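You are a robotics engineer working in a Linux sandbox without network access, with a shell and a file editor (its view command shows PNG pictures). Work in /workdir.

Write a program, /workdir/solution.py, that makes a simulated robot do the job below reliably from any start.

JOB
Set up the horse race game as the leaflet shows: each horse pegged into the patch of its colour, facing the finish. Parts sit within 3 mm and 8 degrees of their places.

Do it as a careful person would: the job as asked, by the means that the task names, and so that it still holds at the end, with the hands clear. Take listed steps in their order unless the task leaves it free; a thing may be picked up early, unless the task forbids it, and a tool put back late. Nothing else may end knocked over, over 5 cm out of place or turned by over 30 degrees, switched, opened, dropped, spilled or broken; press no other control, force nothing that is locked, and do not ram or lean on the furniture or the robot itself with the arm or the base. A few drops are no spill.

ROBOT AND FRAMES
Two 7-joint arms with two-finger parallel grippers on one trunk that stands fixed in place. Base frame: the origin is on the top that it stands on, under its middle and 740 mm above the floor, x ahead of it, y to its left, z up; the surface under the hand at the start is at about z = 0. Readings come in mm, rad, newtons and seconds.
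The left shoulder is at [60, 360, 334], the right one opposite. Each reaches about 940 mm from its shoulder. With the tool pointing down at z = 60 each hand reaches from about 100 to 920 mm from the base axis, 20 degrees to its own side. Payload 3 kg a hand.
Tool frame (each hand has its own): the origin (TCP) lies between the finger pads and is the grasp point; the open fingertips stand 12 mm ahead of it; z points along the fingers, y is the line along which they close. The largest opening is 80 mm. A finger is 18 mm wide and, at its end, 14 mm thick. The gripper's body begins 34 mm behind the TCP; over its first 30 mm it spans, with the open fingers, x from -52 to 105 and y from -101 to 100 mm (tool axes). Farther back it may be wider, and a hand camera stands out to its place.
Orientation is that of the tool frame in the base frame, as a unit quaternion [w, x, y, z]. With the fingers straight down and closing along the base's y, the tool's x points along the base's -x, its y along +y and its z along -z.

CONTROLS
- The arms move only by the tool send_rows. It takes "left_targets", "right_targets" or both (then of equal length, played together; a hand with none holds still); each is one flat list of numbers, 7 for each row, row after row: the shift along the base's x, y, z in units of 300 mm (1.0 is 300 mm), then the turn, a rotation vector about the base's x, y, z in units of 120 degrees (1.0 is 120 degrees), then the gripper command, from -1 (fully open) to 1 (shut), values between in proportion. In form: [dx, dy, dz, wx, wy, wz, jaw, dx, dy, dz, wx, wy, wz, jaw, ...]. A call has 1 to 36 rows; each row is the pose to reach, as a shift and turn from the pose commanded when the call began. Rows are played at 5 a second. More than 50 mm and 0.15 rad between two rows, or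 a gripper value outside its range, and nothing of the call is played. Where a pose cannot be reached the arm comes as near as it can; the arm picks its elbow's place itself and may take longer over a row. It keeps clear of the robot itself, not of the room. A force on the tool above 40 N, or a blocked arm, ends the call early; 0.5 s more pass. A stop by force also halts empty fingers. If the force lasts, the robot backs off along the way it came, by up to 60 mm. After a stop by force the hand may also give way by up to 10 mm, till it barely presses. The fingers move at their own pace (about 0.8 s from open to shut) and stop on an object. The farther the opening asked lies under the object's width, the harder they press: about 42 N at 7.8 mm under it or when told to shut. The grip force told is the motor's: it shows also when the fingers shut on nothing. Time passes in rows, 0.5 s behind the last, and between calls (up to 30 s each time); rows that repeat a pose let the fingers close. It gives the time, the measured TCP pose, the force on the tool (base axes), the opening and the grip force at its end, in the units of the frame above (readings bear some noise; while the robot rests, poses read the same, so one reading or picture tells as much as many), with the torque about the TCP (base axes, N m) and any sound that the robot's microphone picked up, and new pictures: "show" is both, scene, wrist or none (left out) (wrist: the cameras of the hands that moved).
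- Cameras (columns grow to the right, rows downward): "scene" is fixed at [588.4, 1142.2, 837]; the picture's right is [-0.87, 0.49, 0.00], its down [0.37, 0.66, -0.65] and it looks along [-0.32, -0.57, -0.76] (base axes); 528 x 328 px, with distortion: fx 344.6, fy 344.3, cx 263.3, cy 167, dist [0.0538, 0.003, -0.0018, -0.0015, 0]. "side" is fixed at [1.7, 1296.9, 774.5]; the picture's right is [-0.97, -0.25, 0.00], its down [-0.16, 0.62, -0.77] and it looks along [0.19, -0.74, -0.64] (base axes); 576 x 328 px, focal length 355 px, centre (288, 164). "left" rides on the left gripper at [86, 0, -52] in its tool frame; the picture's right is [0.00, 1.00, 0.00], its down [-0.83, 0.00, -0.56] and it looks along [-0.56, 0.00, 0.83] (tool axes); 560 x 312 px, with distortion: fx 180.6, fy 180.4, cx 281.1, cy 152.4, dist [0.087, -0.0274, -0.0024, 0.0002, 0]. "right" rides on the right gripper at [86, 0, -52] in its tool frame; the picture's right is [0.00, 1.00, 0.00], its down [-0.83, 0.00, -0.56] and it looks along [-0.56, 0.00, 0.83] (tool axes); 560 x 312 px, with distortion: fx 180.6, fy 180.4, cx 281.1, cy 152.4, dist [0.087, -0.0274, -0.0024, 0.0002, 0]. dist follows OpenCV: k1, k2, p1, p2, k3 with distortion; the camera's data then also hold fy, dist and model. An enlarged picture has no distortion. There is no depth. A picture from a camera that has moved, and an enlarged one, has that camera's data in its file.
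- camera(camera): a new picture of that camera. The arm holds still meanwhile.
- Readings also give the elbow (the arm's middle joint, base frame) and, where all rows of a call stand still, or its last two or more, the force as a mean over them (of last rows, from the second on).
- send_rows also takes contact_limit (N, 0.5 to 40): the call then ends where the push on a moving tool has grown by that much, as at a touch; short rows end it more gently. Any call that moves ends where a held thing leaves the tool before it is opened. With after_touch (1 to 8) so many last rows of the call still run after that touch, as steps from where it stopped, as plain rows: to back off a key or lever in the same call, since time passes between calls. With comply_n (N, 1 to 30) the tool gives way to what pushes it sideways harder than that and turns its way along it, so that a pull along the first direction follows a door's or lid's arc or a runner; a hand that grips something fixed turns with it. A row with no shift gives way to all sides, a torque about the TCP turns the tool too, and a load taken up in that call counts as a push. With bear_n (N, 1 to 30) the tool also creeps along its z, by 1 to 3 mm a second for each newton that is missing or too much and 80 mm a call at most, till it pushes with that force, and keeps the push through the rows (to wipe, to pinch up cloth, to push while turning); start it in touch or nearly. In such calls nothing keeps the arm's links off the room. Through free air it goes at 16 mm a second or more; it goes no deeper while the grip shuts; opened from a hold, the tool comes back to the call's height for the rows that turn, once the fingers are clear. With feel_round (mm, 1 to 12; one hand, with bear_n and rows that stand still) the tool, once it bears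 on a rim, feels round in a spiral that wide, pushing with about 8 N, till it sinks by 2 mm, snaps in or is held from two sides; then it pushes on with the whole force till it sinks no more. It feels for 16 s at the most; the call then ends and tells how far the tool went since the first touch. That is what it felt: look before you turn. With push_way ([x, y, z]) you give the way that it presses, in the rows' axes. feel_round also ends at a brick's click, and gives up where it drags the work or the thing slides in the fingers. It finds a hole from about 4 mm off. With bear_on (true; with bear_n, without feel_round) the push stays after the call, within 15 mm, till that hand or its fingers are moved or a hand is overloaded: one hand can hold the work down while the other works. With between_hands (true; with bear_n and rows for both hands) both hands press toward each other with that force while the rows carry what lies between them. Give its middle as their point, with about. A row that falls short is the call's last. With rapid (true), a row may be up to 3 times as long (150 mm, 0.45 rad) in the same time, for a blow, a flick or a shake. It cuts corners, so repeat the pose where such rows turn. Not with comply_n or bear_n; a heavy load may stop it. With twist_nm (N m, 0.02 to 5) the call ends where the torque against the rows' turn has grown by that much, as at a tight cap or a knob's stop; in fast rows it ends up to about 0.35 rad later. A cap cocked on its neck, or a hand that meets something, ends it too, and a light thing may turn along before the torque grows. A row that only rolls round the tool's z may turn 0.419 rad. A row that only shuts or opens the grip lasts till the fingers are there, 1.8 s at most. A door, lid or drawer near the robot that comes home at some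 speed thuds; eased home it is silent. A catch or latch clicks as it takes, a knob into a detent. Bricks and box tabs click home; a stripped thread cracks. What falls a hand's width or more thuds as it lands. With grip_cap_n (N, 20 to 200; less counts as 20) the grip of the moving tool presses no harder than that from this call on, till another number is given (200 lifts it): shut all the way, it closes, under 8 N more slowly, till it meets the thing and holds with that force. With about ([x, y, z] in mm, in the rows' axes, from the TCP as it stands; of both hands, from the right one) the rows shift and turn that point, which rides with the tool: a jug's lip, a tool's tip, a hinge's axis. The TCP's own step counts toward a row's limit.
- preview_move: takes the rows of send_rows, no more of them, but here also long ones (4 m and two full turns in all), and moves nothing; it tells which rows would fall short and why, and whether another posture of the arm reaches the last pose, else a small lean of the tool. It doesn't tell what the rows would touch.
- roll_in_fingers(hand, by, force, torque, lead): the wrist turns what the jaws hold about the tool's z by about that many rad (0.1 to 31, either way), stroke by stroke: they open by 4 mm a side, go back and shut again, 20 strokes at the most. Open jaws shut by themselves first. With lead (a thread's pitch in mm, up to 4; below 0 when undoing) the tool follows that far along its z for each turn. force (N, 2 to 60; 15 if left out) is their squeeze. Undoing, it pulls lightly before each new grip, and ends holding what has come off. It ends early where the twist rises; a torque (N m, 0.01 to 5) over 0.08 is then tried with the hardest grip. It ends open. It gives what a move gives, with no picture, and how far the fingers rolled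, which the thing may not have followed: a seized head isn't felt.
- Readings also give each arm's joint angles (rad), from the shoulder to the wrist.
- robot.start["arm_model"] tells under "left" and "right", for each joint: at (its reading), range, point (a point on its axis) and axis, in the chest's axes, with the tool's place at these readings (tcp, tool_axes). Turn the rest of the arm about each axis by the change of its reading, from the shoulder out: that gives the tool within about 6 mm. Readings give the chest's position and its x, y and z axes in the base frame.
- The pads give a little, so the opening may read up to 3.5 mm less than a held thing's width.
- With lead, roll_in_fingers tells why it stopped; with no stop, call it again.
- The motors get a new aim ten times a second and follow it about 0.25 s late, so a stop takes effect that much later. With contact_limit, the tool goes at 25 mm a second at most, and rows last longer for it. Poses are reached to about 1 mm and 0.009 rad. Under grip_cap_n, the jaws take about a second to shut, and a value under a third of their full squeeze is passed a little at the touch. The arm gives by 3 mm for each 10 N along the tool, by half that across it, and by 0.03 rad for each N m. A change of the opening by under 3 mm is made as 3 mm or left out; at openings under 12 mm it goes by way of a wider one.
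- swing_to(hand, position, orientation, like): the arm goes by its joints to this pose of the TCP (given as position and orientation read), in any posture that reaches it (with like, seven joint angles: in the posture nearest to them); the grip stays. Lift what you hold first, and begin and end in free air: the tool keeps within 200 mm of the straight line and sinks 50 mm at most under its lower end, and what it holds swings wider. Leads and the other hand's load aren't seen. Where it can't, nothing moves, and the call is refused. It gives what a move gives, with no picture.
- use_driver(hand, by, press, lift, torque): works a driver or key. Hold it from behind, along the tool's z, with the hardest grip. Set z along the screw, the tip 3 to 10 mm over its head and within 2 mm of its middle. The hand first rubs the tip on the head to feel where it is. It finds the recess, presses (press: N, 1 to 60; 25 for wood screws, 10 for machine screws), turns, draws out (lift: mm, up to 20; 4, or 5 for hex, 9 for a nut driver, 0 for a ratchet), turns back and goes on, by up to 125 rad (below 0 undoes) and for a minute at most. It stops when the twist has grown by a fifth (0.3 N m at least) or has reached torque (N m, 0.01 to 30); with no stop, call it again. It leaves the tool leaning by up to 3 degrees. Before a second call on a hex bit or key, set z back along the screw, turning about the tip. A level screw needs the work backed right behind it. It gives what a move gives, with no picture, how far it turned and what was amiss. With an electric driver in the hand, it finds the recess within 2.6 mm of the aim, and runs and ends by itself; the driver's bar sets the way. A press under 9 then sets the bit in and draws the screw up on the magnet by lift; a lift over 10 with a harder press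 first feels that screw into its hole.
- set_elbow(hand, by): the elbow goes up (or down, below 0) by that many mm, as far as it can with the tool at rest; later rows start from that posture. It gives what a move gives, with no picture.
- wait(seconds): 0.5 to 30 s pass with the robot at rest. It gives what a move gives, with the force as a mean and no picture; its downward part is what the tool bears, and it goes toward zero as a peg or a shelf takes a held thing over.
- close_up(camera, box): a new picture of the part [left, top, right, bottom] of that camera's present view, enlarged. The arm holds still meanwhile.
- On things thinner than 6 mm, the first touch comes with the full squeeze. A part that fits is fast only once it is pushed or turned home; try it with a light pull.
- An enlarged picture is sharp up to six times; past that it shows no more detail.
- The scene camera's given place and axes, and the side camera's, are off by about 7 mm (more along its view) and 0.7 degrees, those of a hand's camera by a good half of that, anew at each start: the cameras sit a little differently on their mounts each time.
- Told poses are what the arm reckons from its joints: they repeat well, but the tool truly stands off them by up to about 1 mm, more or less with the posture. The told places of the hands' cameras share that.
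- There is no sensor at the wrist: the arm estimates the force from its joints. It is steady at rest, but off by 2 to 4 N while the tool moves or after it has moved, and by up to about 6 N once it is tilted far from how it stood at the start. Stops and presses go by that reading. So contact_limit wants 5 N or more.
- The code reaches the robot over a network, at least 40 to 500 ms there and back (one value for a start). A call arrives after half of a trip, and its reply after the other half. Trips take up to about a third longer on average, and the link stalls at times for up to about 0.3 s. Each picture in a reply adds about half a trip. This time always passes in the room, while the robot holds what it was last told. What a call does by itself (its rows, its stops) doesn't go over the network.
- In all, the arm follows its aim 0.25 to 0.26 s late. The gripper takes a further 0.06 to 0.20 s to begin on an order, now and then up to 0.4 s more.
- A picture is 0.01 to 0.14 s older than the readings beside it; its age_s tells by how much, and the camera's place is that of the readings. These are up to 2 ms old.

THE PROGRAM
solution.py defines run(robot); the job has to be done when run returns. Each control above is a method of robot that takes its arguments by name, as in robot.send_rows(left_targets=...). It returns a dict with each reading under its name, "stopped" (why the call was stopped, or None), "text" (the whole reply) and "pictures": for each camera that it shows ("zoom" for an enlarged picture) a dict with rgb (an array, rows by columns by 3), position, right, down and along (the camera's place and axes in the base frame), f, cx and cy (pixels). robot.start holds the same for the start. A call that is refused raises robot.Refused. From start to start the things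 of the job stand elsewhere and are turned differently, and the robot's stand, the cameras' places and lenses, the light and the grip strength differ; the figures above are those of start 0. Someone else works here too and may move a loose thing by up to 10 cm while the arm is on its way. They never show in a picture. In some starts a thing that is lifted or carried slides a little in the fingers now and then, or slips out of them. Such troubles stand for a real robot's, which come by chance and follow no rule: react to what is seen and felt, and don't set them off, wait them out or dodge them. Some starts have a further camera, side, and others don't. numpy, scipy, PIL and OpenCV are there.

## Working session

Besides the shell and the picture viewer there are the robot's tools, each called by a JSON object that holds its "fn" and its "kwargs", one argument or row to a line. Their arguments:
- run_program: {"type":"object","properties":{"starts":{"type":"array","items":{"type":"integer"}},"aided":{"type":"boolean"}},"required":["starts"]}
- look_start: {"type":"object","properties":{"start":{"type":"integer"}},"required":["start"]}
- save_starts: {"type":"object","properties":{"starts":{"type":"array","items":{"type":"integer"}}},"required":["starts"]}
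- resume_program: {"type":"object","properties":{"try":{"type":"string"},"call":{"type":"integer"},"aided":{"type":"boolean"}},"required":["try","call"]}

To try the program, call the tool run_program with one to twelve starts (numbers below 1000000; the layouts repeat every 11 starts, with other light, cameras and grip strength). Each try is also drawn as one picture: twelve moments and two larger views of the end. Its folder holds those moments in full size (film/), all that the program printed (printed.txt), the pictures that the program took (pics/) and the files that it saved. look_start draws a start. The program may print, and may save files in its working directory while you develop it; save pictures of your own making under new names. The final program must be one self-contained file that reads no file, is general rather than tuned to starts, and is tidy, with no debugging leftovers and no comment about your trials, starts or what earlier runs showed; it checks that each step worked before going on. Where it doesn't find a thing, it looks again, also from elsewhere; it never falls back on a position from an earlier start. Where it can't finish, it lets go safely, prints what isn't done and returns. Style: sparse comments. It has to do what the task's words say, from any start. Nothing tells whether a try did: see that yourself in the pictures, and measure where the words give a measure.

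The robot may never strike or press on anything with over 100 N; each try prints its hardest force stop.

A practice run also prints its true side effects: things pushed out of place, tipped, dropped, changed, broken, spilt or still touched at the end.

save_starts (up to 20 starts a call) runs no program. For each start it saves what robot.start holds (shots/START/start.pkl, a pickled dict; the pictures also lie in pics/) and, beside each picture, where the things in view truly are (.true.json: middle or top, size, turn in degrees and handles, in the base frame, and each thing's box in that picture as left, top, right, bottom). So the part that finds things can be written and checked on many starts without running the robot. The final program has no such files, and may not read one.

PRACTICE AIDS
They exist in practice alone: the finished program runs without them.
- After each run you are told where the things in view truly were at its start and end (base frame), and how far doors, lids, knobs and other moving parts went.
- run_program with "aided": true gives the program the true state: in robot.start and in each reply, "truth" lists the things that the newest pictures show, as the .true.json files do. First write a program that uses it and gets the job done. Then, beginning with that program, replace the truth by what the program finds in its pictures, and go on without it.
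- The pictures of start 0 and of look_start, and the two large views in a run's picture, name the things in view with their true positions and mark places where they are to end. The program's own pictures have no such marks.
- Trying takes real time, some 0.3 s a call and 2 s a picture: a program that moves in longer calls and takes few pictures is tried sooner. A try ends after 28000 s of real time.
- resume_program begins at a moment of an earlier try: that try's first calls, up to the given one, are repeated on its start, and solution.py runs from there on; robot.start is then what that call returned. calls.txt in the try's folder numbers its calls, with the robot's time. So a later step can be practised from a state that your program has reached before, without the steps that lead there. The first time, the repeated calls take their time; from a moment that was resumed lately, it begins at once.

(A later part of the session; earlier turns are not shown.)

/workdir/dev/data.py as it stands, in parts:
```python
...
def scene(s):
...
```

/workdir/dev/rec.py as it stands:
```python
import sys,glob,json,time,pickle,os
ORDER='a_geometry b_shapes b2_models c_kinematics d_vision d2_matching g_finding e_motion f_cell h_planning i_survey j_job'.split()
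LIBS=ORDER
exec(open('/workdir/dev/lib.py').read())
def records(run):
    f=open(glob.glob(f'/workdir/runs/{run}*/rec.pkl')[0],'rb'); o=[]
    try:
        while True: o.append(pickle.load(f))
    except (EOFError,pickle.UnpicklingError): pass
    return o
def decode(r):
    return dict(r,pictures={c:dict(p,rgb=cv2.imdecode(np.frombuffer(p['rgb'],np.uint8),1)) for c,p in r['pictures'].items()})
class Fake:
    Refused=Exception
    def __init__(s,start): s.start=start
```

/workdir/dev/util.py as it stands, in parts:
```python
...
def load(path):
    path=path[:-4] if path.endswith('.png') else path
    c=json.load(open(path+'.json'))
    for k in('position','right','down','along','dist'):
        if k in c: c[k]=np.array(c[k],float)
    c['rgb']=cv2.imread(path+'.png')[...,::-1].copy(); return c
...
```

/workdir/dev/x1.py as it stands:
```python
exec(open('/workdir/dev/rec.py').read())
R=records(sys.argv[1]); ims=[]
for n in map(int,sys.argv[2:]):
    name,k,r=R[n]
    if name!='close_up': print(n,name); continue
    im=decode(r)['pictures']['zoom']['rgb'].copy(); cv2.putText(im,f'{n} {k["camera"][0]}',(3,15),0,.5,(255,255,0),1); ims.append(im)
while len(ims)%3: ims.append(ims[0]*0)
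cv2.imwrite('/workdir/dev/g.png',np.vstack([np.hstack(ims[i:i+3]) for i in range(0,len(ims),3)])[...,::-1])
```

View /workdir/dev/g.png

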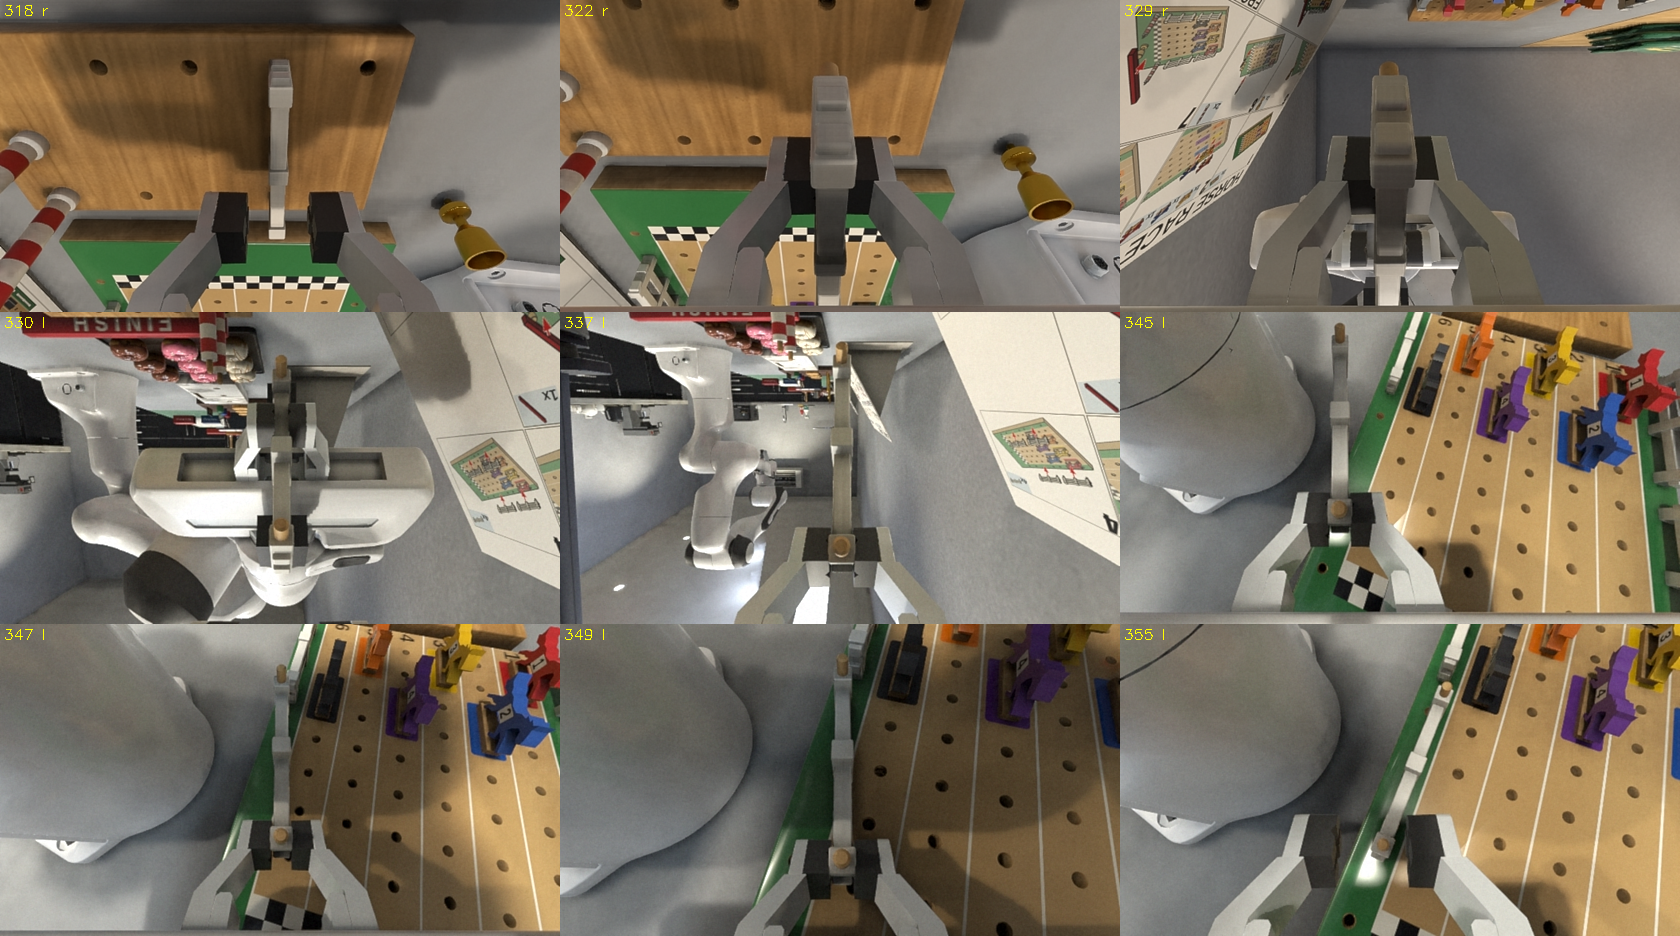

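```bash
cd /workdir; grep -n "BEAM\|POST" src/*.py | cut -c1-200; ls runs/042_start994; cat runs/042_start994/printed.txt; ls shots | head -30; python - <<'E'
import json,glob,collections
c=collections.Counter()
for f in glob.glob('/workdir/shots/*/pics/*scene.true.json')+glob.glob('/workdir/shots/*/*scene.true.json'):
    d=json.load(open(f))
    d=d if isinstance(d,list) else d.get('things',d)
    for t in d:
        if any(k in t['name'] for k in('fence','post','beam','cup','horse')):
            c[(t['name'].split()[-1] if 'horse' in t['name'] else t['name'],round(t['centre'][2]),t.get('tilt'))]+=1
for k in sorted(c,key=str): print(k,c[k])
E
```

```text
src/b2_models.py:5:BOARD_HEIGHT, BLOCK_HEIGHT, PEG, POST_HEIGHT = 22, 20, 10, 76
src/b2_models.py:48:    bands, top = np.linspace(14.6, 70.6, 6), POST_HEIGHT
src/b2_models.py:113:HORSE, FENCE, CUP, POST, BEAM = horse_shape(), fence_shape(), cup_shape(), post_shape(), beam_shape()
src/b2_models.py:114:PEG_REACH = {HORSE: 16, FENCE: 48, CUP: 0, POST: 0, BEAM: 122}
src/b2_models.py:119:         + [("post", shift(116, y)) for y in (122, -122)] + [("beam", shift(116, 0, POST_HEIGHT - 1) @ turn("z", 90))])
src/f_cell.py:33:                      + [Thing("post", POST, "red") for _ in range(2)] + [Thing("beam", BEAM, "red")])
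src/g_finding.py:12:        heights = floors + [floor - PEG for floor in floors if floor and not roll and shape is not BEAM]
src/h_planning.py:22:    POST: [(Y_AXIS, (0, 0, z), 14, cost) for z, cost in ((18, .5), (32, .2), (46, 0), (57, 0), (67, .3))],
src/h_planning.py:23:    BEAM: [(axis, (x, 0, z), width, abs(x) / 100) for axis, z, width in ((Y_AXIS, 14, 16), (Z_AXIS, 13, 26))
src/h_planning.py:45:    return shape is not BEAM or (np.abs(d[:, 1]) < .72 * d[:, 2]).any()
src/h_planning.py:235:    beam = [other for other in gaps if other.shape is BEAM]
src/i_survey.py:171:        outside = T[0, 3] > 675 or (T[1, 3] < cell.board.T[1, 3] - NEXT_GAME and part.shape is not BEAM)
src/i_survey.py:201:            spots = {FENCE: 20, POST: 8}.get(part.shape, 10 if part.colour == "black" else 4)
src/i_survey.py:220:        if part.shape is BEAM and post.shape is POST and cell.is_seated(post):
calls.txt
film
film.png
log.txt
pics
printed.txt
rec.pkl
snap.pkl
solution.py
The game is set up.
0
1
10
2
3
4
5
6
7
8
9
('block', 10, 0) 1
('fence block', 10, 0) 2
('finish beam', 13, 0) 11
('horse', 25, 0) 58
('horse', 28, 93) 1
('horse', 35, 0) 5
('horse', 6, 93) 2
('little gold cup', 11, 87) 1
('little gold cup', 12, 87) 1
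('little gold cup', 25, 0) 8
('little gold cup', 35, 0) 1
('striped post', 58, 0) 22
('white fence', 20, 0) 16
('white fence', 30, 0) 27
('white fence', 5, 90) 1
```

```bash
cd /workdir; cat src/h_planning.py
```

```text
# ---------------------------------------------------------------- choosing grips

# A hold is the part's pose in the tool frame; a station is where and how an arm takes or leaves the part.
Hold = namedtuple("Hold", "T width cost")
Station = namedtuple("Station", "cost arm hold T q opening closing")
Meeting = namedtuple("Meeting", "giver giving taker taking hold T")
RISE, BACK_OFF, HANDOVER_COST = 60, 55, 5
AJAR, PUSH_GAP = 15, 6
BEHIND, ON_TOP = Hold(EYE, 0, 0), Hold(EYE, 0, 0)

# Closing axis, middle of the gripped spot, width there and a cost.
GRIP_SPOTS = {
    HORSE: [(s * axis, *rest) for s in (1, -1) for axis, *rest in (
        (Y_AXIS, (0, 0, 22), 10, 0), (Y_AXIS, (-10, 0, 23), 10, .5), (Y_AXIS, (10, 0, 24), 10, .4), (Y_AXIS, (17, 0, 31), 10, 1.5),
        (X_AXIS, (0, 0, 22), 62, 1.5), (X_AXIS, (0, 0, -1), 50, .5), (Z_AXIS, (-3, 0, 15), 30.5, 1.5))],
    FENCE: [(Y_AXIS, (x, 0, z), width, cost + (z - 19) / 20) for z in (19, 25)
            for x, width, cost in ((0, 10, .1), (-24, 8, 0), (24, 8, 0), (-48, 10, 1.5), (48, 10, 1.5))]
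    + [(Z_AXIS, (0, 0, 15), 30, .5), (Z_AXIS, (-30, 0, 18.5), 20, .3), (Z_AXIS, (30, 0, 18.5), 20, .3)],
    CUP: [(Y_AXIS, (0, 0, 32), 25.6, 0), (Y_AXIS, (0, 0, 2), 22, .5)],
    POST: [(Y_AXIS, (0, 0, z), 14, cost) for z, cost in ((18, .5), (32, .2), (46, 0), (57, 0), (67, .3))],
    BEAM: [(axis, (x, 0, z), width, abs(x) / 100) for axis, z, width in ((Y_AXIS, 14, 16), (Z_AXIS, 13, 26))
           for x in (-75, -55, -30, 0, 30, 55, 75)]}
# Roll and yaw by which the hand may be askew to the part, from square on to bold.
SKEWS = [[(0, 0)], list(lattice((0, -4, 4, -8, 8), (0,))),
         [*lattice((0, -8, 8, -16, 16), (0, -15, 15, -30, 30)), *lattice((-25, 25, -35, 35), (0,))]]


@functools.cache
def holds_of(shape):
    holds = []
    for axis, centre, width, cost in GRIP_SPOTS[shape]:
        tools = np.array([frame(axis, np.roll(np.abs(axis), 1), centre) @ turn("y", a) @ shift(z=-depth)
                          for a, depth in lattice(np.arange(0, 360, 15), (0, 4.5, 8.5) + (13,) * bool(axis[2]))])
        X = apply(inv(tools), shape.skin[::3])
        free = np.minimum(clearance(PALM, X, 5) - 3.5, clearance(fingers(width + 1), X, 1)).min(1) > 0
        holds += [Hold(inv(T), width, cost + (np.linalg.norm(T[:3, 3] - centre) / 8) ** 2) for T in tools[free]]
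    return holds


def is_watchable(shape, hold):
    """Whether the hand's camera has an end of the held part in view."""
    d = apply(inv(CAMERA) @ hold, np.array([(x, 0, shape.hi[2]) for x in (shape.lo[0], shape.hi[0])]))
    return shape is not BEAM or (np.abs(d[:, 1]) < .72 * d[:, 2]).any()


def crowding(gap, least):
    return np.where(gap < least, np.inf, 2 * (1 - np.minimum(gap, 9) / 9) ** 2)


def hand_cost(cell, part, tools, opening):
    """A cost for each tool pose that grows as the hand nears anything but the part."""
    X = apply(tools, hand_points(opening))
    others = [apply(other.T, other.shape.hull) for other in cell.parts if other is not part and other.T is not None]
    others = np.vstack(others + [np.zeros((0, 3))])
    others = others[np.linalg.norm(others - tools[:, :3, 3].mean(0), axis=1) < 240]
    return (crowding(clearance([TABLE] + cell.floors(), X, 9).min(1), 1.2) / 2
            + crowding(clearance(cell.fixtures(), X, 9).min(1), 1.5)
            + crowding(clearance(PALM + fingers(opening), apply(inv(tools), others), 9).min(1, initial=9), 1.5))


def askew(tools, pivots, roll, yaw):
    axes = unit(np.cross(tools[:, :3, 1], Z_AXIS))
    turns = Rotation.from_rotvec(np.radians(yaw) * Z_AXIS) * Rotation.from_rotvec(np.radians(roll) * axes)
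    out = tools.copy()
    out[:, :3, :3], out[:, :3, 3] = turns.as_matrix() @ tools[:, :3, :3], pivots + turns.apply(tools[:, :3, 3] - pivots)
    return out


def approaches(cell, part, T, holds, skews, placing):
    """The free tool poses from above for the part at T: rows of cost, hold number, pose and opening."""
    square = T @ part.shape.symmetries[:, None] @ inv(np.array([hold.T for hold in holds]))
    slant = np.abs(square[..., 2, 1])
    turns, which = np.nonzero((square[..., 2, 2] < -.45) & (slant < np.clip(slant.min(0) + .05, .2, .2 if placing else .72)))
    square, found = square[turns, which], []
    widths = np.array([hold.width for hold in holds])[which]
    for roll, yaw in skews if len(square) else ():
        tools = askew(square, (T if placing else square)[..., :3, 3], roll, yaw)
        cost = abs(roll) / (3 if placing else 5) + abs(yaw) / 8 + 3 * (1 + tools[:, 2, 2])
        cost += placing * 10 * (tools[:, 2, 2] + .68).clip(0) + 8 * (np.abs(square[:, 2, 1]) - .2).clip(0)
        wanted = apply(tools, hand_points(10, fine=False))[..., 2].min(1) > 1
        for width, (spare, price) in itertools.product(set(widths), ((7, 0),) if placing else ((14, 0), (7, .8))):
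            rows = np.flatnonzero(wanted & (widths == width))
            opening = min(80, width + spare + .6 * abs(yaw) + .3 * abs(roll) * (not placing))
            if len(rows) and (roll or yaw) and not placing:
                rows = rows[clearance(PALM + fingers(opening), apply(inv(tools[rows]) @ T, part.shape.skin[::5]), 3).min(1) > 2]
            for i, near in zip(rows, hand_cost(cell, part, tools[rows], opening)) if len(rows) else ():
                wanted[i] = near > .8
                if near < np.inf:
                    found.append((cost[i] + near + price, which[i], tools[i], opening))
    return found


def stations(cell, part, found, holds, arms, closing=EYE):
    """For each arm and hold the best of the approaches, the cheapest first. Closing is a move that has to follow."""
    best, tools = {}, np.array([row[2] for row in found])
    for arm in arms if found else ():
        q, strain = arm.free_postures(closing @ tools, shift(z=RISE) @ tools, cell.solids(part), arm.other.berth(arm.other.rest))
        totals = strain + arm.reluctance + [row[0] + HANDOVER_COST * (closing is not EYE) for row in found]
        for i in np.argsort(totals)[:np.isfinite(totals).sum()]:
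            _, number, tool, opening = found[i]
            best.setdefault((arm, number), Station(totals[i], arm, holds[number], tool, q[i], opening, closing))
    return sorted(best.values(), key=lambda station: station.cost + station.hold.cost)


def takings(cell, part, holds, boldness):
    pegged = clearance(cell.floors(), apply(part.T, part.shape.hull)).min() < -5
    skews = SKEWS[min(boldness, 2 - pegged) * (not part.shape.is_round)]
    return stations(cell, part, approaches(cell, part, part.T, holds, skews, False), holds, cell.arms)


def hinged_leavings(cell, fence, goal, holds, arms, end):
    """Ways to set a fence ajar, with the peg at one end in its hole, and then to push its other end home."""
    reach = end * PEG_REACH[FENCE]
    yaw = end * AJAR * np.sign((inv(cell.board.T) @ goal)[1, 3])
    T = goal @ shift(reach) @ turn("z", yaw) @ shift(z=3) @ turn("y", end * 4.2) @ shift(-reach)
    if clearance(cell.part_solids(fence), apply(T, FENCE.hull)).min() < 3:
        return []
    free, home = (apply(place, np.array([-1.1 * reach, 0, 25])) * [1, 1, 0] for place in (T, goal))
    closing = shift(*home) @ turn("z", yaw / 2) @ shift(*-free)
    found = [(cost, number, tool, opening) for cost, number, tool, opening in approaches(cell, fence, T, holds, SKEWS[0], True)
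             if np.linalg.norm((tool[:3, 3] - free)[:2]) < 9 and hand_cost(cell, fence, closing @ tool[None], opening + 6) < np.inf]
    return stations(cell, fence, found, holds, arms, closing)


def leavings(cell, part, goal, holds, arms, boldness):
    strays = [solid for other in cell.loose() if other is not part for solid in other.solids()]
    if clearance(strays, apply(goal, part.shape.skin[::5])).min() < 2:
        return []
    skews = SKEWS[min(boldness, 1) * (not part.shape.is_round)]
    found = stations(cell, part, approaches(cell, part, goal, holds, skews, True), holds, arms)
    if part.shape is FENCE and boldness and not any(station.cost < HANDOVER_COST + 2 for station in found):
        found += [station for end in (1, -1) for station in hinged_leavings(cell, part, goal, holds, arms, end)]
    return sorted(found, key=lambda station: station.cost + station.hold.cost)


def sharing_costs(shape, first, seconds):
    """How well each second hold goes with the first: costs, and the second's tool pose in the first's frame."""
    tools = first.T @ shape.symmetries[::1 + shape.is_round, None] @ inv(np.array([hold.T for hold in seconds]))
    mine, gap = PALM + fingers(first.width + 10), np.zeros(tools.shape[:2])
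    apart = np.linalg.norm(tools[..., :3, 3] - 150 * tools[..., :3, 2] + 150 * Z_AXIS, axis=-1) > 150
    for width in {hold.width for hold in seconds}:
        rows = np.array([hold.width == width for hold in seconds]) & apart
        gap[rows] = clearance(mine, apply(tools[rows], hand_points(width + 14, fine=False)), 15).min(1, initial=15)
    cost = 1.5 * crowding(gap * .6, 2.5) + .6 * np.abs(tools[..., 2, 2] + .2)
    return cost.min(0), tools[cost.argmin(0), np.arange(len(seconds))]


def meeting(cell, part, giver, first, second, relative):
    """Postures in which the giver, with the first hold, can pass the part on, or None."""
    taker = giver.other
    sweeps = [relative @ shift(z=-back) for back in (0, 15, 35)] + [shift(z=back) @ relative for back in (15, 35)]
    if clearance(PALM + fingers(first.width + 10), apply(np.array(sweeps), hand_points(second.width + 14))).min() < 3.5:
        return None
    wrists = np.array([-200 * Z_AXIS, apply(relative, -200 * Z_AXIS)])
    across = unit(wrists[1] - wrists[0]) * np.sign(taker.chain.shoulder[1])
    middle = relative[:3, 3] / 2
    up = wrists.mean(0) - middle + [1, .1, 0]
    local = inv(frame(across, unit(up - (up @ across) * across), middle))
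    board = cell.board.T[1, 3]
    sideways = np.linspace(0, .8 * board, 2 + int(abs(board) / 150))
    places = lattice((300, 390, 480), sideways, (190, 260, 340), (-35, 0, 35), (0, 35, 70))
    tools = np.array([shift(x, y, z) @ turn("z", yaw) @ turn("y", -pitch) @ local for x, y, z, yaw, pitch in places])
    solids = cell.solids(part)
    giving, cost = giver.free_postures(tools, tools @ shift(z=-BACK_OFF), solids, [])
    taking, strain = taker.free_postures(tools @ relative, tools @ relative @ shift(z=-BACK_OFF), solids, [])
    cost = .5 * (cost + strain) + (places[:, 2] - 190) / 200 + np.abs(places[:, 1] - board) / 500
    laden = np.vstack([hand_points(first.width + 10, fine=False), apply(first.T, part.shape.hull)])
    for i in np.argsort(cost)[:min(40, np.isfinite(cost).sum())]:
        sides = (giver, giving[i], laden, taking[i]), (taker, taking[i], hand_points(second.width + 14, fine=False), giving[i])
        if all(arm.room(q, points, solids + STAND + arm.other.links(opposite)[:WRIST + 2])[0] > 22
               for arm, q, points, opposite in sides):
            return Meeting(giver, giving[i], taker, taking[i], second, relative)
    return None


def relays(cell, part, starts, ends):
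    """Ways from a start to an end by one or two hand-overs: their costs, ends and hand-overs, the cheapest first."""
    shape, holds, ways = part.shape, holds_of(part.shape), []
    for start in starts[:30]:
        others = [end for end in ends if end.arm is not start.arm][:60]
        for end, cost, relative in zip(others, *sharing_costs(shape, start.hold, [end.hold for end in others])) if others else ():
            ways.append((HANDOVER_COST + cost + end.hold.cost, start, end, [(start.arm, start.hold, end.hold, relative)]))
    if min((way[0] + way[1].cost + way[2].cost for way in ways), default=np.inf) > 3.2 * HANDOVER_COST:
        prices = np.array([hold.cost for hold in holds])
        for arm in cell.arms:
            firsts, lasts = ([(s, *sharing_costs(shape, s.hold, holds)) for s in [s for s in side if s.arm is arm][:10]]
                             for side in (starts, ends))
            for (start, there, outward), (end, back, inward) in itertools.product(firsts, lasts):
                i = np.argmin(there + back + prices)
                steps = [(arm, start.hold, holds[i], outward[i]), (arm.other, holds[i], end.hold, inv(inward[i]))]
                ways.append((2 * HANDOVER_COST + there[i] + back[i] + prices[i] + end.hold.cost, start, end, steps))
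    ways = [(cost + start.cost + start.hold.cost + end.cost, start, end, steps) for cost, start, end, steps in ways]
    return sorted((way for way in ways if way[0] < np.inf), key=lambda way: way[0])


def plan(cell, part, goal):
    """The cheapest way to bring the part to its goal: its cost and the stations and meetings on it, none if there is no way."""
    holds, holder, best = holds_of(part.shape), cell.holder(part), (np.inf, [])
    for boldness, enough in enumerate((7, 30, 0)):
        if holder:
            starts = [Station(0, holder, holder.held(), None, None, None, None)]
            ends = leavings(cell, part, goal, [starts[0].hold], [holder], boldness)
        else:
            starts, ends = takings(cell, part, holds, boldness), []
        if not ends or ends[0].cost > 2 * HANDOVER_COST:
            ends += leavings(cell, part, goal, [hold for hold in holds if is_watchable(part.shape, hold.T)], cell.arms, boldness)
        direct = [(start.cost + start.hold.cost + end.cost, [start, end]) for start in starts for end in ends
                  if start.arm is end.arm and start.hold is end.hold]
        best = min(direct + [best], key=lambda way: way[0])
        for cost, start, end, steps in relays(cell, part, starts, ends)[:12] if boldness and best[0] > 2 * HANDOVER_COST else ():
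            meetings = [meeting(cell, part, *step) for step in steps] if cost < best[0] else [None]
            if all(meetings):
                best = cost, [start, *meetings, end]
        if best[0] < enough:
            break
    return best


def hindrance(cell, part, goal, spot):
    """The seated part, if any, that has to come out again before this one can be gripped and set in."""
    def has_way_without(group):
        homes = [other.T for other in group]
        for other in group:
            other.T = shift(z=-500) @ other.T
        has_way = takings(cell, part, holds, 1) and leavings(cell, part, goal, holds, cell.arms, 1)
        for other, home in zip(group, homes):
            other.T = home
        return has_way

    holds = holds_of(part.shape)
    gaps = {other: clearance(other.solids(), spot, 200) for other in cell.parts if cell.is_seated(other)}
    near = sorted((other for other in gaps if gaps[other] < 150), key=gaps.get)[:4]
    beam = [other for other in gaps if other.shape is BEAM]
    groups = [[], beam] + [[other] for other in near] + [near[:count] for count in range(2, len(near) + 1)]
    for group in groups if near else ():
        group = list(dict.fromkeys(beam + group)) if group else []
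        if has_way_without(group):
            return group[:1]
    return []


def slides(cell, part):
    """Level shifts by which the part can be pushed over what it lies on, the shortest first."""
    X, floors, found = apply(part.T, part.shape.hull), cell.floors(), []
    limits = [(solid, min(solid.distance(X).min() - 3, 1)) for solid in cell.solids(part)[1:] + STAND]
    for bearing in np.radians(heading(cell.board.T[:3, 0]) + np.arange(0, 360, 2.5)):
        steps = np.arange(0, 400, 8)[:, None] * [np.cos(bearing), np.sin(bearing), 0]
        feet = (part.centre + steps) * [1, 1, 0] + Z_AXIS
        free = ((clearance(floors, feet) < 0) | (clearance(floors, feet[0]) > 0)) & (feet[:, 0] >= min(feet[0, 0], 60))
        for solid, least in limits:
            free &= clearance([solid], X + steps[:, None], 2).min(1) > least
        found += list(steps[np.logical_and.accumulate(free)][3:])
    return sorted(found, key=np.linalg.norm)


def tips_at(spot, yaw, tilt):
    """The tool pose that has the lowest edge of the shut fingers at a spot."""
    return shift(*spot) @ turn("z", yaw) @ DOWNWARD @ turn("y", tilt) @ shift(9 * np.sign(tilt), 0, -12)


def touches(cell, part, tools, costs, hold):
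    """The stations for those poses of the shut fingers that are free, the cheapest first."""
    costs = costs + hand_cost(cell, part, np.array(tools), 0) if tools else np.zeros(0)
    found = [(costs[i], i, tools[i], 0) for i in np.flatnonzero(costs < np.inf)]
    return stations(cell, part, found, [hold] * len(tools), cell.arms)


def pushes(cell, part, way):
    """The ways to set the shut fingers down behind the part so as to push it this way."""
    track = shift(*part.centre[:2]) @ turn("z", heading(way))
    X, tools, costs = apply(inv(track) @ part.T, part.shape.skin[::3]), [], []
    for aside, level, yaw, tilt in lattice((0, -14, 14), (3, 13, BOARD_HEIGHT + 3), np.arange(0, 360, 15), np.arange(-60, 61, 15)):
        T = tips_at((0, aside, level), yaw, tilt)
        low = apply(T, hand_points(0))
        low = low[low[:, 2] < max(X[:, 2].max(), level) + 3]
        ahead = X[(X[:, 1] > low[:, 1].min() - 4) & (X[:, 1] < low[:, 1].max() + 4) & (X[:, 2] > level + 1)]
        if len(ahead) > 5:
            tools.append(track @ shift(ahead[:, 0].min() - low[:, 0].max() - PUSH_GAP) @ T)
            costs.append(abs(aside) / 4 + level / 20 + abs(tilt) / 30 + 1.5 * abs(np.sin(np.radians(2 * yaw))))
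    return touches(cell, part, tools, costs, BEHIND)


def drags(cell, part):
    """The ways to set the shut fingers on top of a part that lies flat, so as to draw it along."""
    X, spots = apply(part.T, part.shape.skin), []
    top = X[(part.shape.normals @ part.T[2, :3] > .95) & (X[:, 2] > X[:, 2].max() - 5) & (np.ptp(X[:, 2]) < 28)]
    breadth = (np.linalg.norm(top[:, None] - top, axis=-1) < 7).sum(1)
    for i in np.argsort(-breadth):
        if breadth[i] > breadth.max() / 2 and all(np.linalg.norm(top[i] - spot) > max(11, part.shape.size / 9) for spot in spots):
            spots.append(top[i])
    ways = list(itertools.product(spots, range(0, 360, 15), (0, -10, 10, -20, 20, -30, 30, -45, 45)))
    costs = [np.linalg.norm(spot - part.centre) / 20 + abs(tilt) / 30 + 4 * part.shape.is_round for spot, _, tilt in ways]
    return touches(cell, part, [tips_at(*way) for way in ways], costs, ON_TOP)


def clear_share(cell, part, push, step):
    """How much of this shift the pushing arm can make while it stays clear."""
    arm, shares, hand = push.arm, span(0, 1, 15 / np.linalg.norm(step)), hand_points(0, fine=False)
    tools, track = np.array([shift(*share * step) @ push.T for share in shares]), [push.q]
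    tops, robot = [push.q], arm.other.berth(arm.other.rest)
    for T in tools[np.logical_and.accumulate(hand_cost(cell, part, tools, 0) < np.inf)][1:]:
        q = arm.nearest_posture(T, track[-1])
        above = None if q is None else arm.moved(q, RISE)
        if above is None or arm.travel(q, track[-1]) > .6 or arm.chain.slack(np.array([q, above])).min() < .08:
            break
        track.append(q)
        tops.append(above)
    gaps = np.min([arm.room(track, hand[:0], cell.solids(part)), arm.room(track, hand, robot), arm.room(tops, hand, robot)], 0)
    return shares[:len(track)][np.logical_and.accumulate(gaps > 2)].max(initial=0)


def shoving(cell, part):
    """How to push or draw a part that can't be gripped to where it can, or at least has more room; or None."""
    home, goals, best, from_above = part.T, [], (np.inf, None), drags(cell, part)
    lengthwise = heading(home[:3, (part.shape.hi - part.shape.lo).argmax()])
    for step in slides(cell, part):
        length = np.linalg.norm(step)
        if all(length / 40 < price + 12 and np.linalg.norm(step - other) > 20 + length / 8 for price, other in goals):
            part.T = shift(*step) @ home
            grips = [grip.cost + grip.hold.cost for grip in takings(cell, part, holds_of(part.shape), 0)]
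            room = clearance(cell.leaflet.solids() + KEEP_OFF, part.centre, 130) + clearance(cell.part_solids(part), part.centre, 50)
            slant = abs(np.sin(2 * np.radians(heading(step) - lengthwise)))
            goals.append((length / 40 + min(grips + [40 - room / 8]) + 3 - room / 60 + 3 * slant, step))
    part.T = home
    for price, step in sorted(goals, key=lambda goal: goal[0])[:40]:
        step = step + PUSH_GAP * unit(step)
        for push in from_above[:30] + pushes(cell, part, step)[:30] if price + 1 < best[0] else ():
            share = clear_share(cell, part, push, step) if price + push.cost < best[0] else 0
            cost = price + push.cost + (share < 1) * (16 - 12 * share)
            if share * np.linalg.norm(step) > 20 + PUSH_GAP and cost < best[0]:
                best = cost, push._replace(closing=shift(*share * step))
    return best[1]
```

```bash
cd /workdir; grep -n "beam" runs/042_start994/log.txt | cut -c1-200 | head -20
```

```text
12:  70   95.9   27    search beam [(0.99, 276, -6, 13), (0.79, 275, -6, 13), (0.61, 267, -6, 13), (0.54, 219, -7, 13), (0.53, 219, -7, 13)]
293: 419  662.1  159 ===  beam [116.   0.  75.]
294: 419  662.1  160  plan beam [276.   -5.7  13. ] 1.1 [r c0.1 tilt0 roll0 at[-55.   0.  18.] w16+14] [r c0.1 tilt0 roll0 at[-55.   0.  18.] w16+7]
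296: 423  666.6  160     fit inspect beam 0.89 [-3.5 -0.3 -0.8 -0.  -0.1  0.4] yaw 0.8 tilt 0.1 
299: 427  672.5  161  plan beam [272.3  -6.3  71.9] 0.1 [r c0.1 tilt0 roll0 at[-55.  -0.  19.] w17+7]
308: 437  684.0  162     seat beam True True 0.87 0.52 0.70 0.70 
325: 442  686.8  165     seat beam True True 0.80 0.66 0.67 0.75 
```

```bash
cd /workdir; python dev/x1.py 042_start994 385 389 392 399 423 427 430 432 434 437 442; cat runs/042_start994/calls.txt | sed -n '418,445p' | cut -c1-100
```

```text
418 666.8 s preview_move
419 666.9 s close_up
420 670.1 s send_rows
421 671.3 s send_rows
422 672.5 s send_rows
423 672.6 s close_up
424 675.4 s swing_to
425 675.5 s preview_move
426 675.6 s close_up
427 678.5 s send_rows
428 678.6 s close_up
429 681.3 s send_rows
430 681.4 s close_up
431 682.7 s send_rows
432 684.0 s send_rows
433 684.1 s close_up
434 686.8 s swing_to
435 686.9 s close_up
436 687.0 s close_up
437 687.2 s close_up
438 687.4 s close_up
439 693.1 s swing_to
440 697.2 s swing_to
```

View /workdir/dev/g.png

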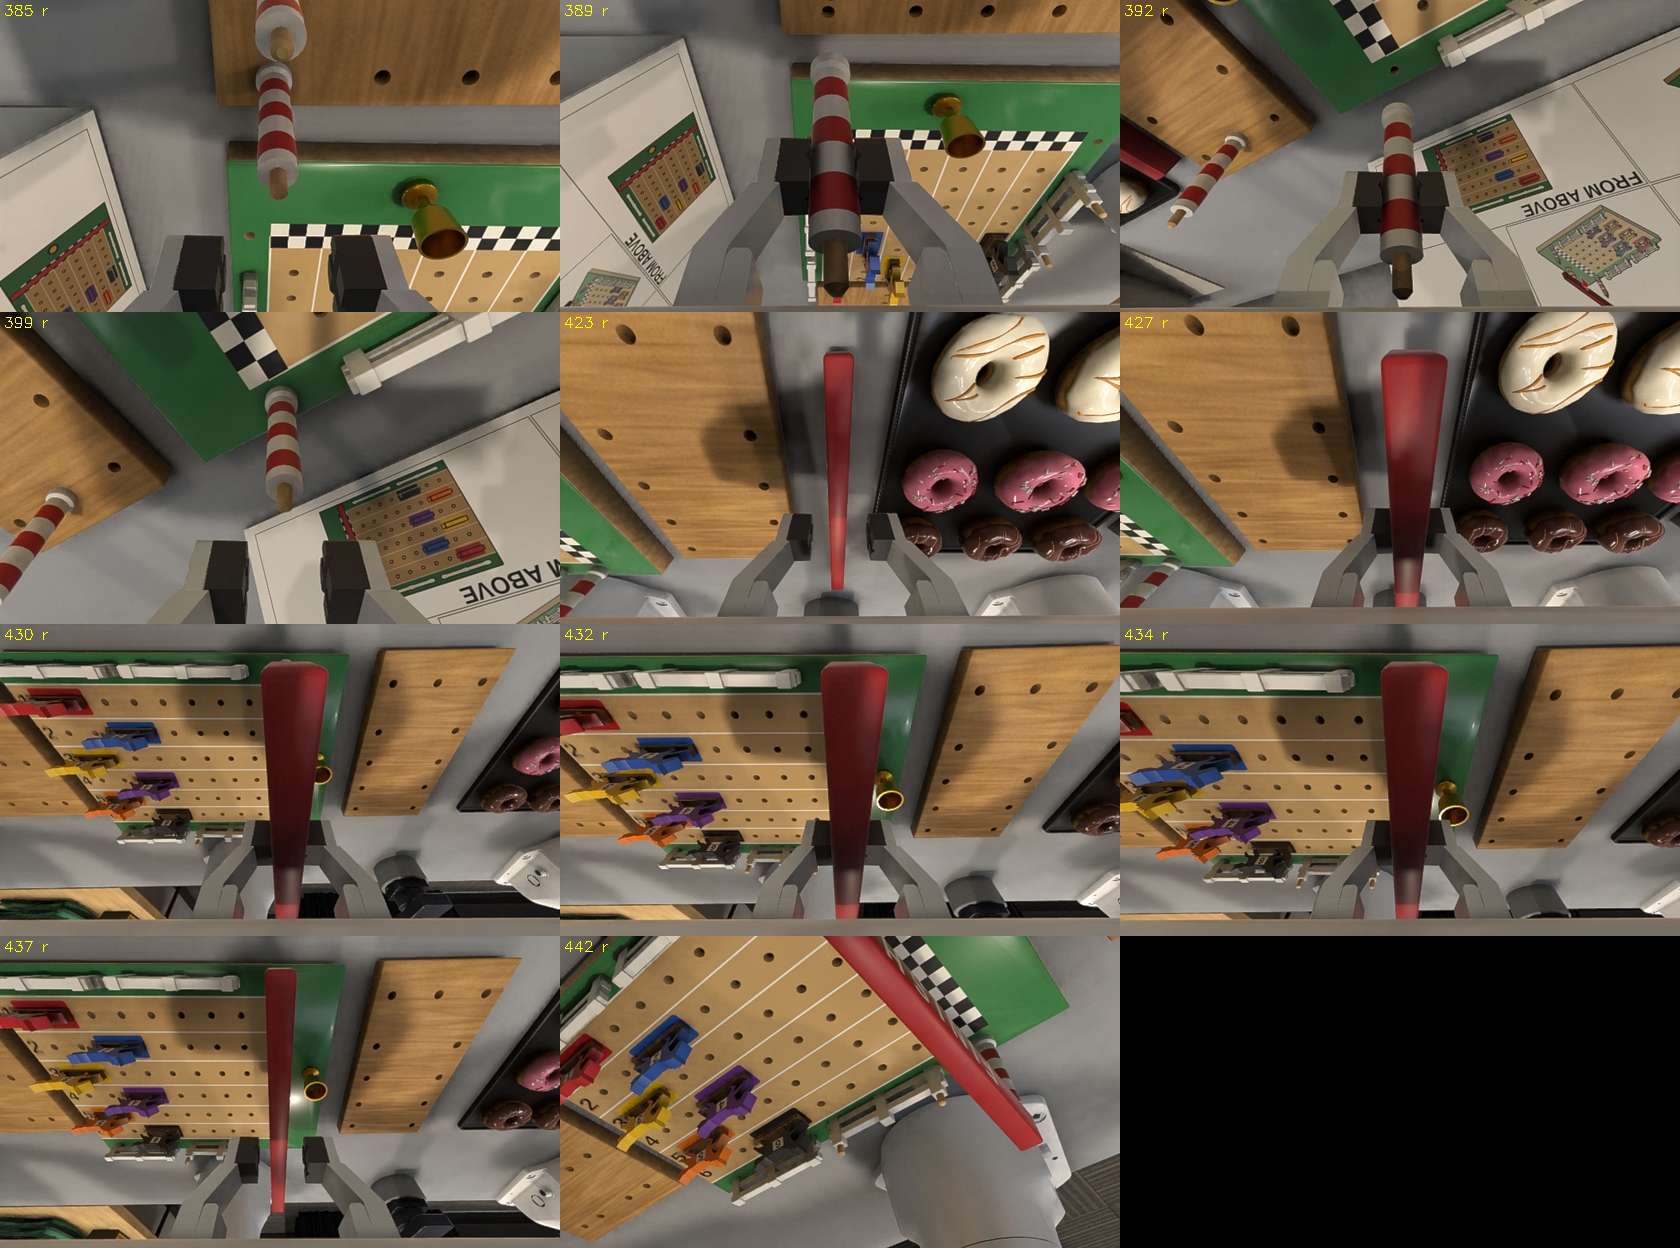

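```bash
cd /workdir; grep -H "found beam\|tumbled beam" runs/*/log.txt | cut -c1-200 | head -20; echo; grep -H "found post" runs/*/log.txt | cut -c1-160 | head -20; cat dev/drops.py; ls runs | cut -c1-3 | sort | uniq -c | tail -15
```

```text
runs/024_start103/log.txt: 575 1114.9  465  found beam [307.1 269.3 110.1] tilt 0 0 | true [ 0.9 -0.3 -0.1] yaw -91.0 tilt 0
runs/024_start104/log.txt:1103 2433.7 1197  found beam [275.5  -7.3  13. ] tilt 0 0 | true [-0.5  1.3  0. ] yaw -89.0 tilt 0
runs/024_start104/log.txt:1123 2460.4 1201  found beam [275.   -4.3  13. ] tilt 0 0 | true [-1.   1.3  0. ] yaw -87.0 tilt 0
runs/024_start105/log.txt: 803 1964.7  801  found beam [ 467.3 -114.2   13. ] tilt 0 0 | true [-1.3  1.2  0. ] yaw 91.0 tilt 0
runs/024_start105/log.txt: 823 1998.1  804  found beam [ 465.8 -113.2   13. ] tilt 0 0 | true [0.2 0.2 0. ] yaw 91.0 tilt 0
runs/024_start105/log.txt: 844 2027.5  806  found beam [320.3 156.7 109.4] tilt 0 0 | true [0.7 0.3 0.6] yaw 89.0 tilt 0
runs/024_start106/log.txt: 472  968.5  240    tumbled beam [(0.8, 335, -3, 9, 0), (0.8, 335, -3, 9, 180), (0.8, 335, -3, 9, 180), (0.79, 335, -3, 9, 180)]
runs/024_start109/log.txt: 884 1864.6  594  found beam [485.5 -40.6  13. ] tilt 0 0 | true [-0.5  0.6  4. ] yaw 179.0 tilt 172
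runs/024_start109/log.txt: 892 1902.3  635  found beam [ 316.  -144.7  109.7] tilt 0 0 | true [169.  104.7 -92.7] yaw 179.0 tilt 172
runs/024_start109/log.txt: 912 1954.1  652    tumbled beam [(0.14, 305, -227, 42, 140), (0.13, 308, -226, 41, 142), (0.12, 306, -227, 40, 139), (0.12, 298, -227, 41, 140)]
runs/024_start109/log.txt: 922 1990.6  694  found beam [485.7 -39.6  13. ] tilt 0 0 | true [-0.7 -0.4  4. ] yaw 179.0 tilt 172
runs/024_start110/log.txt: 860 1758.4  553  found beam [351.1 109.1   8. ] tilt 90 0 | true [-1.1  0.9  0. ] yaw 86.0 tilt 90
runs/024_start110/log.txt: 943 2041.9  583    tumbled beam [(1.0, 329, 332, 34, 124), (0.99, 329, 332, 34, 56), (0.93, 327, 332, 31, 46), (0.93, 327, 332, 31, 134)]
runs/024_start110/log.txt: 943 2041.9  583  found beam [328.8 332.5  34.4] tilt 124 3 | true [-0.8  0.5  1.6] yaw -92.0 tilt 125
runs/024_start110/log.txt: 953 2076.6  610    tumbled beam [(1.03, 329, 333, 34, 126), (1.03, 329, 333, 34, 125), (1.03, 329, 333, 34, 125), (1.03, 329, 333, 34, 125)]
runs/024_start110/log.txt: 953 2076.6  610  found beam [328.9 332.7  34. ] tilt 126 0 | true [-0.9  0.3  2. ] yaw -92.0 tilt 125
runs/024_start110/log.txt: 963 2108.6  636    tumbled beam [(1.07, 329, 333, 35, 123), (1.07, 329, 333, 35, 57), (1.07, 329, 333, 35, 124), (1.07, 329, 333, 35, 57)]
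runs/024_start110/log.txt: 963 2108.6  636  found beam [328.9 332.7  34.7] tilt 123 1 | true [-0.9  0.3  1.3] yaw -92.0 tilt 125
runs/024_start110/log.txt:1010 2220.7  671    tumbled beam [(0.49, 308, 321, 32, 14), (0.47, 294, 322, 33, 165), (0.46, 292, 322, 33, 166), (0.46, 294, 322, 33, 14)]
runs/024_start110/log.txt:1010 2220.7  671  found beam [318.7 321.5  35. ] tilt 0 3 | true [-3.7 15.5 75. ] yaw -93.0 tilt 16

runs/024_start101/log.txt: 765 1412.5  528  found post [ 409.3 -163.7   28. ] tilt 92 0 | true [-0.3 -0.3  1. ] yaw -4.0 tilt 90
runs/024_start102/log.txt: 405  692.6  150  found post [444.6 -34.2  30. ] tilt 92 0 | true [ 0.4  1.2 -0. ] yaw 37.0 tilt 92
runs/024_start102/log.txt: 424  742.1  179  found post [488.5 -98.2   8. ] tilt 92 0 | true [ 0.5  1.2 -0. ] yaw 178.0 tilt 92
runs/024_start102/log.txt: 434  780.7  219  found post [488.7 -98.9   8. ] tilt 92 0 | true [ 0.3  1.9 -0. ] yaw 178.0 tilt 92
runs/024_start102/log.txt: 444  818.6  254  found post [488.7 -98.8   8. ] tilt 92 0 | true [ 0.3  1.8 -0. ] yaw 178.0 tilt 92
runs/024_start102/log.txt: 454  854.9  290  found post [443.6 -34.2  30. ] tilt 92 0 | true [ 1.4  2.2 -0. ] yaw 42.0 tilt 92
runs/024_start102/log.txt: 464  891.5  327  found post [444.1 -34.1  30. ] tilt 92 0 | true [ 0.9  2.1 -0. ] yaw 42.0 tilt 92
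runs/024_start102/log.txt: 474  928.6  361  found post [443.7 -34.   30. ] tilt 92 0 | true [ 1.3  2.  -0. ] yaw 42.0 tilt 92
runs/024_start102/log.txt: 486  966.8  397  found post [443.9 -33.7  30. ] tilt 92 0 | true [ 1.1  1.7 -0. ] yaw 42.0 tilt 92
runs/024_start102/log.txt: 496 1002.4  434  found post [444.2 -33.9  30. ] tilt 92 0 | true [ 0.8  1.9 -0. ] yaw 42.0 tilt 92
runs/024_start102/log.txt: 508 1040.7  471  found post [444.1 -34.   30. ] tilt 92 0 | true [ 0.9  2.  -0. ] yaw 42.0 tilt 92
runs/024_start102/log.txt: 518 1076.2  508  found post [444.2 -33.7  30. ] tilt 92 0 | true [ 0.8  1.7 -0. ] yaw 42.0 tilt 92
runs/024_start102/log.txt: 530 1114.4  545  found post [444.2 -33.7  30. ] tilt 92 0 | true [ 0.8  1.7 -0. ] yaw 42.0 tilt 92
runs/024_start102/log.txt: 540 1150.2  593  found post [444.  -33.8  30. ] tilt 92 0 | true [ 1.   1.8 -0. ] yaw 42.0 tilt 92
runs/024_start102/log.txt: 552 1188.5  640  found post [443.9 -33.6  30. ] tilt 92 0 | true [ 1.1  1.6 -0. ] yaw 42.0 tilt 92
runs/024_start102/log.txt: 562 1224.5  690  found post [444.1 -33.8  30. ] tilt 92 0 | true [ 0.9  1.8 -0. ] yaw 42.0 tilt 92
runs/024_start102/log.txt: 574 1262.8  738  found post [444.  -33.8  30. ] tilt 92 0 | true [ 1.   1.8 -0. ] yaw 42.0 tilt 92
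runs/024_start102/log.txt: 584 1298.2  785  found post [443.9 -33.6  30. ] tilt 92 0 | true [ 1.1  1.6 -0. ] yaw 42.0 tilt 92
runs/024_start102/log.txt: 596 1336.6  831  found post [443.9 -33.8  30. ] tilt 92 0 | true [ 1.1  1.8 -0. ] yaw 42.0 tilt 92
runs/024_start102/log.txt: 606 1372.2  878  found post [444.1 -33.8  30. ] tilt 92 0 | true [ 0.9  1.8 -0. ] yaw 42.0 tilt 92


import random
_run2=run
def run(robot):
    G=globals(); rng=random.Random(int(robot.start['pictures']['scene']['rgb'].sum())); done=set(); where=[None]
    def drop(arm,p):
        if arm.load and arm.load not in done and rng.random()<p:
            done.add(arm.load); G['LOG']('DROP',arm.load.name,where[0],arm.load.centre)
            arm.grip(min(80,arm.width+14)); arm.grip(0); arm.check({'stopped':None})
    for n in('pick','hand_over','place','insert'):
        def mk(n,f):
            def g(*a): where[0]=n; return f(*a)
            return g
        G[n]=mk(n,G[n])
    g0=G['gauge']; s0=Arm.swing
    def gauge(arm,view,**k): drop(arm,{'pick':.15,'hand_over':.05,'place':.12,'insert':0}[where[0]]); return g0(arm,view,**k)
    def swing(arm,q): r=s0(arm,q); drop(arm,.1); return r
    G['gauge']=gauge; Arm.swing=swing
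    _run2(robot)
     11 028
      1 029
      1 030
     11 031
      1 032
     11 033
      3 034
      1 035
      1 036
      1 037
      1 038
      1 039
     11 040
      1 041
     11 042
```

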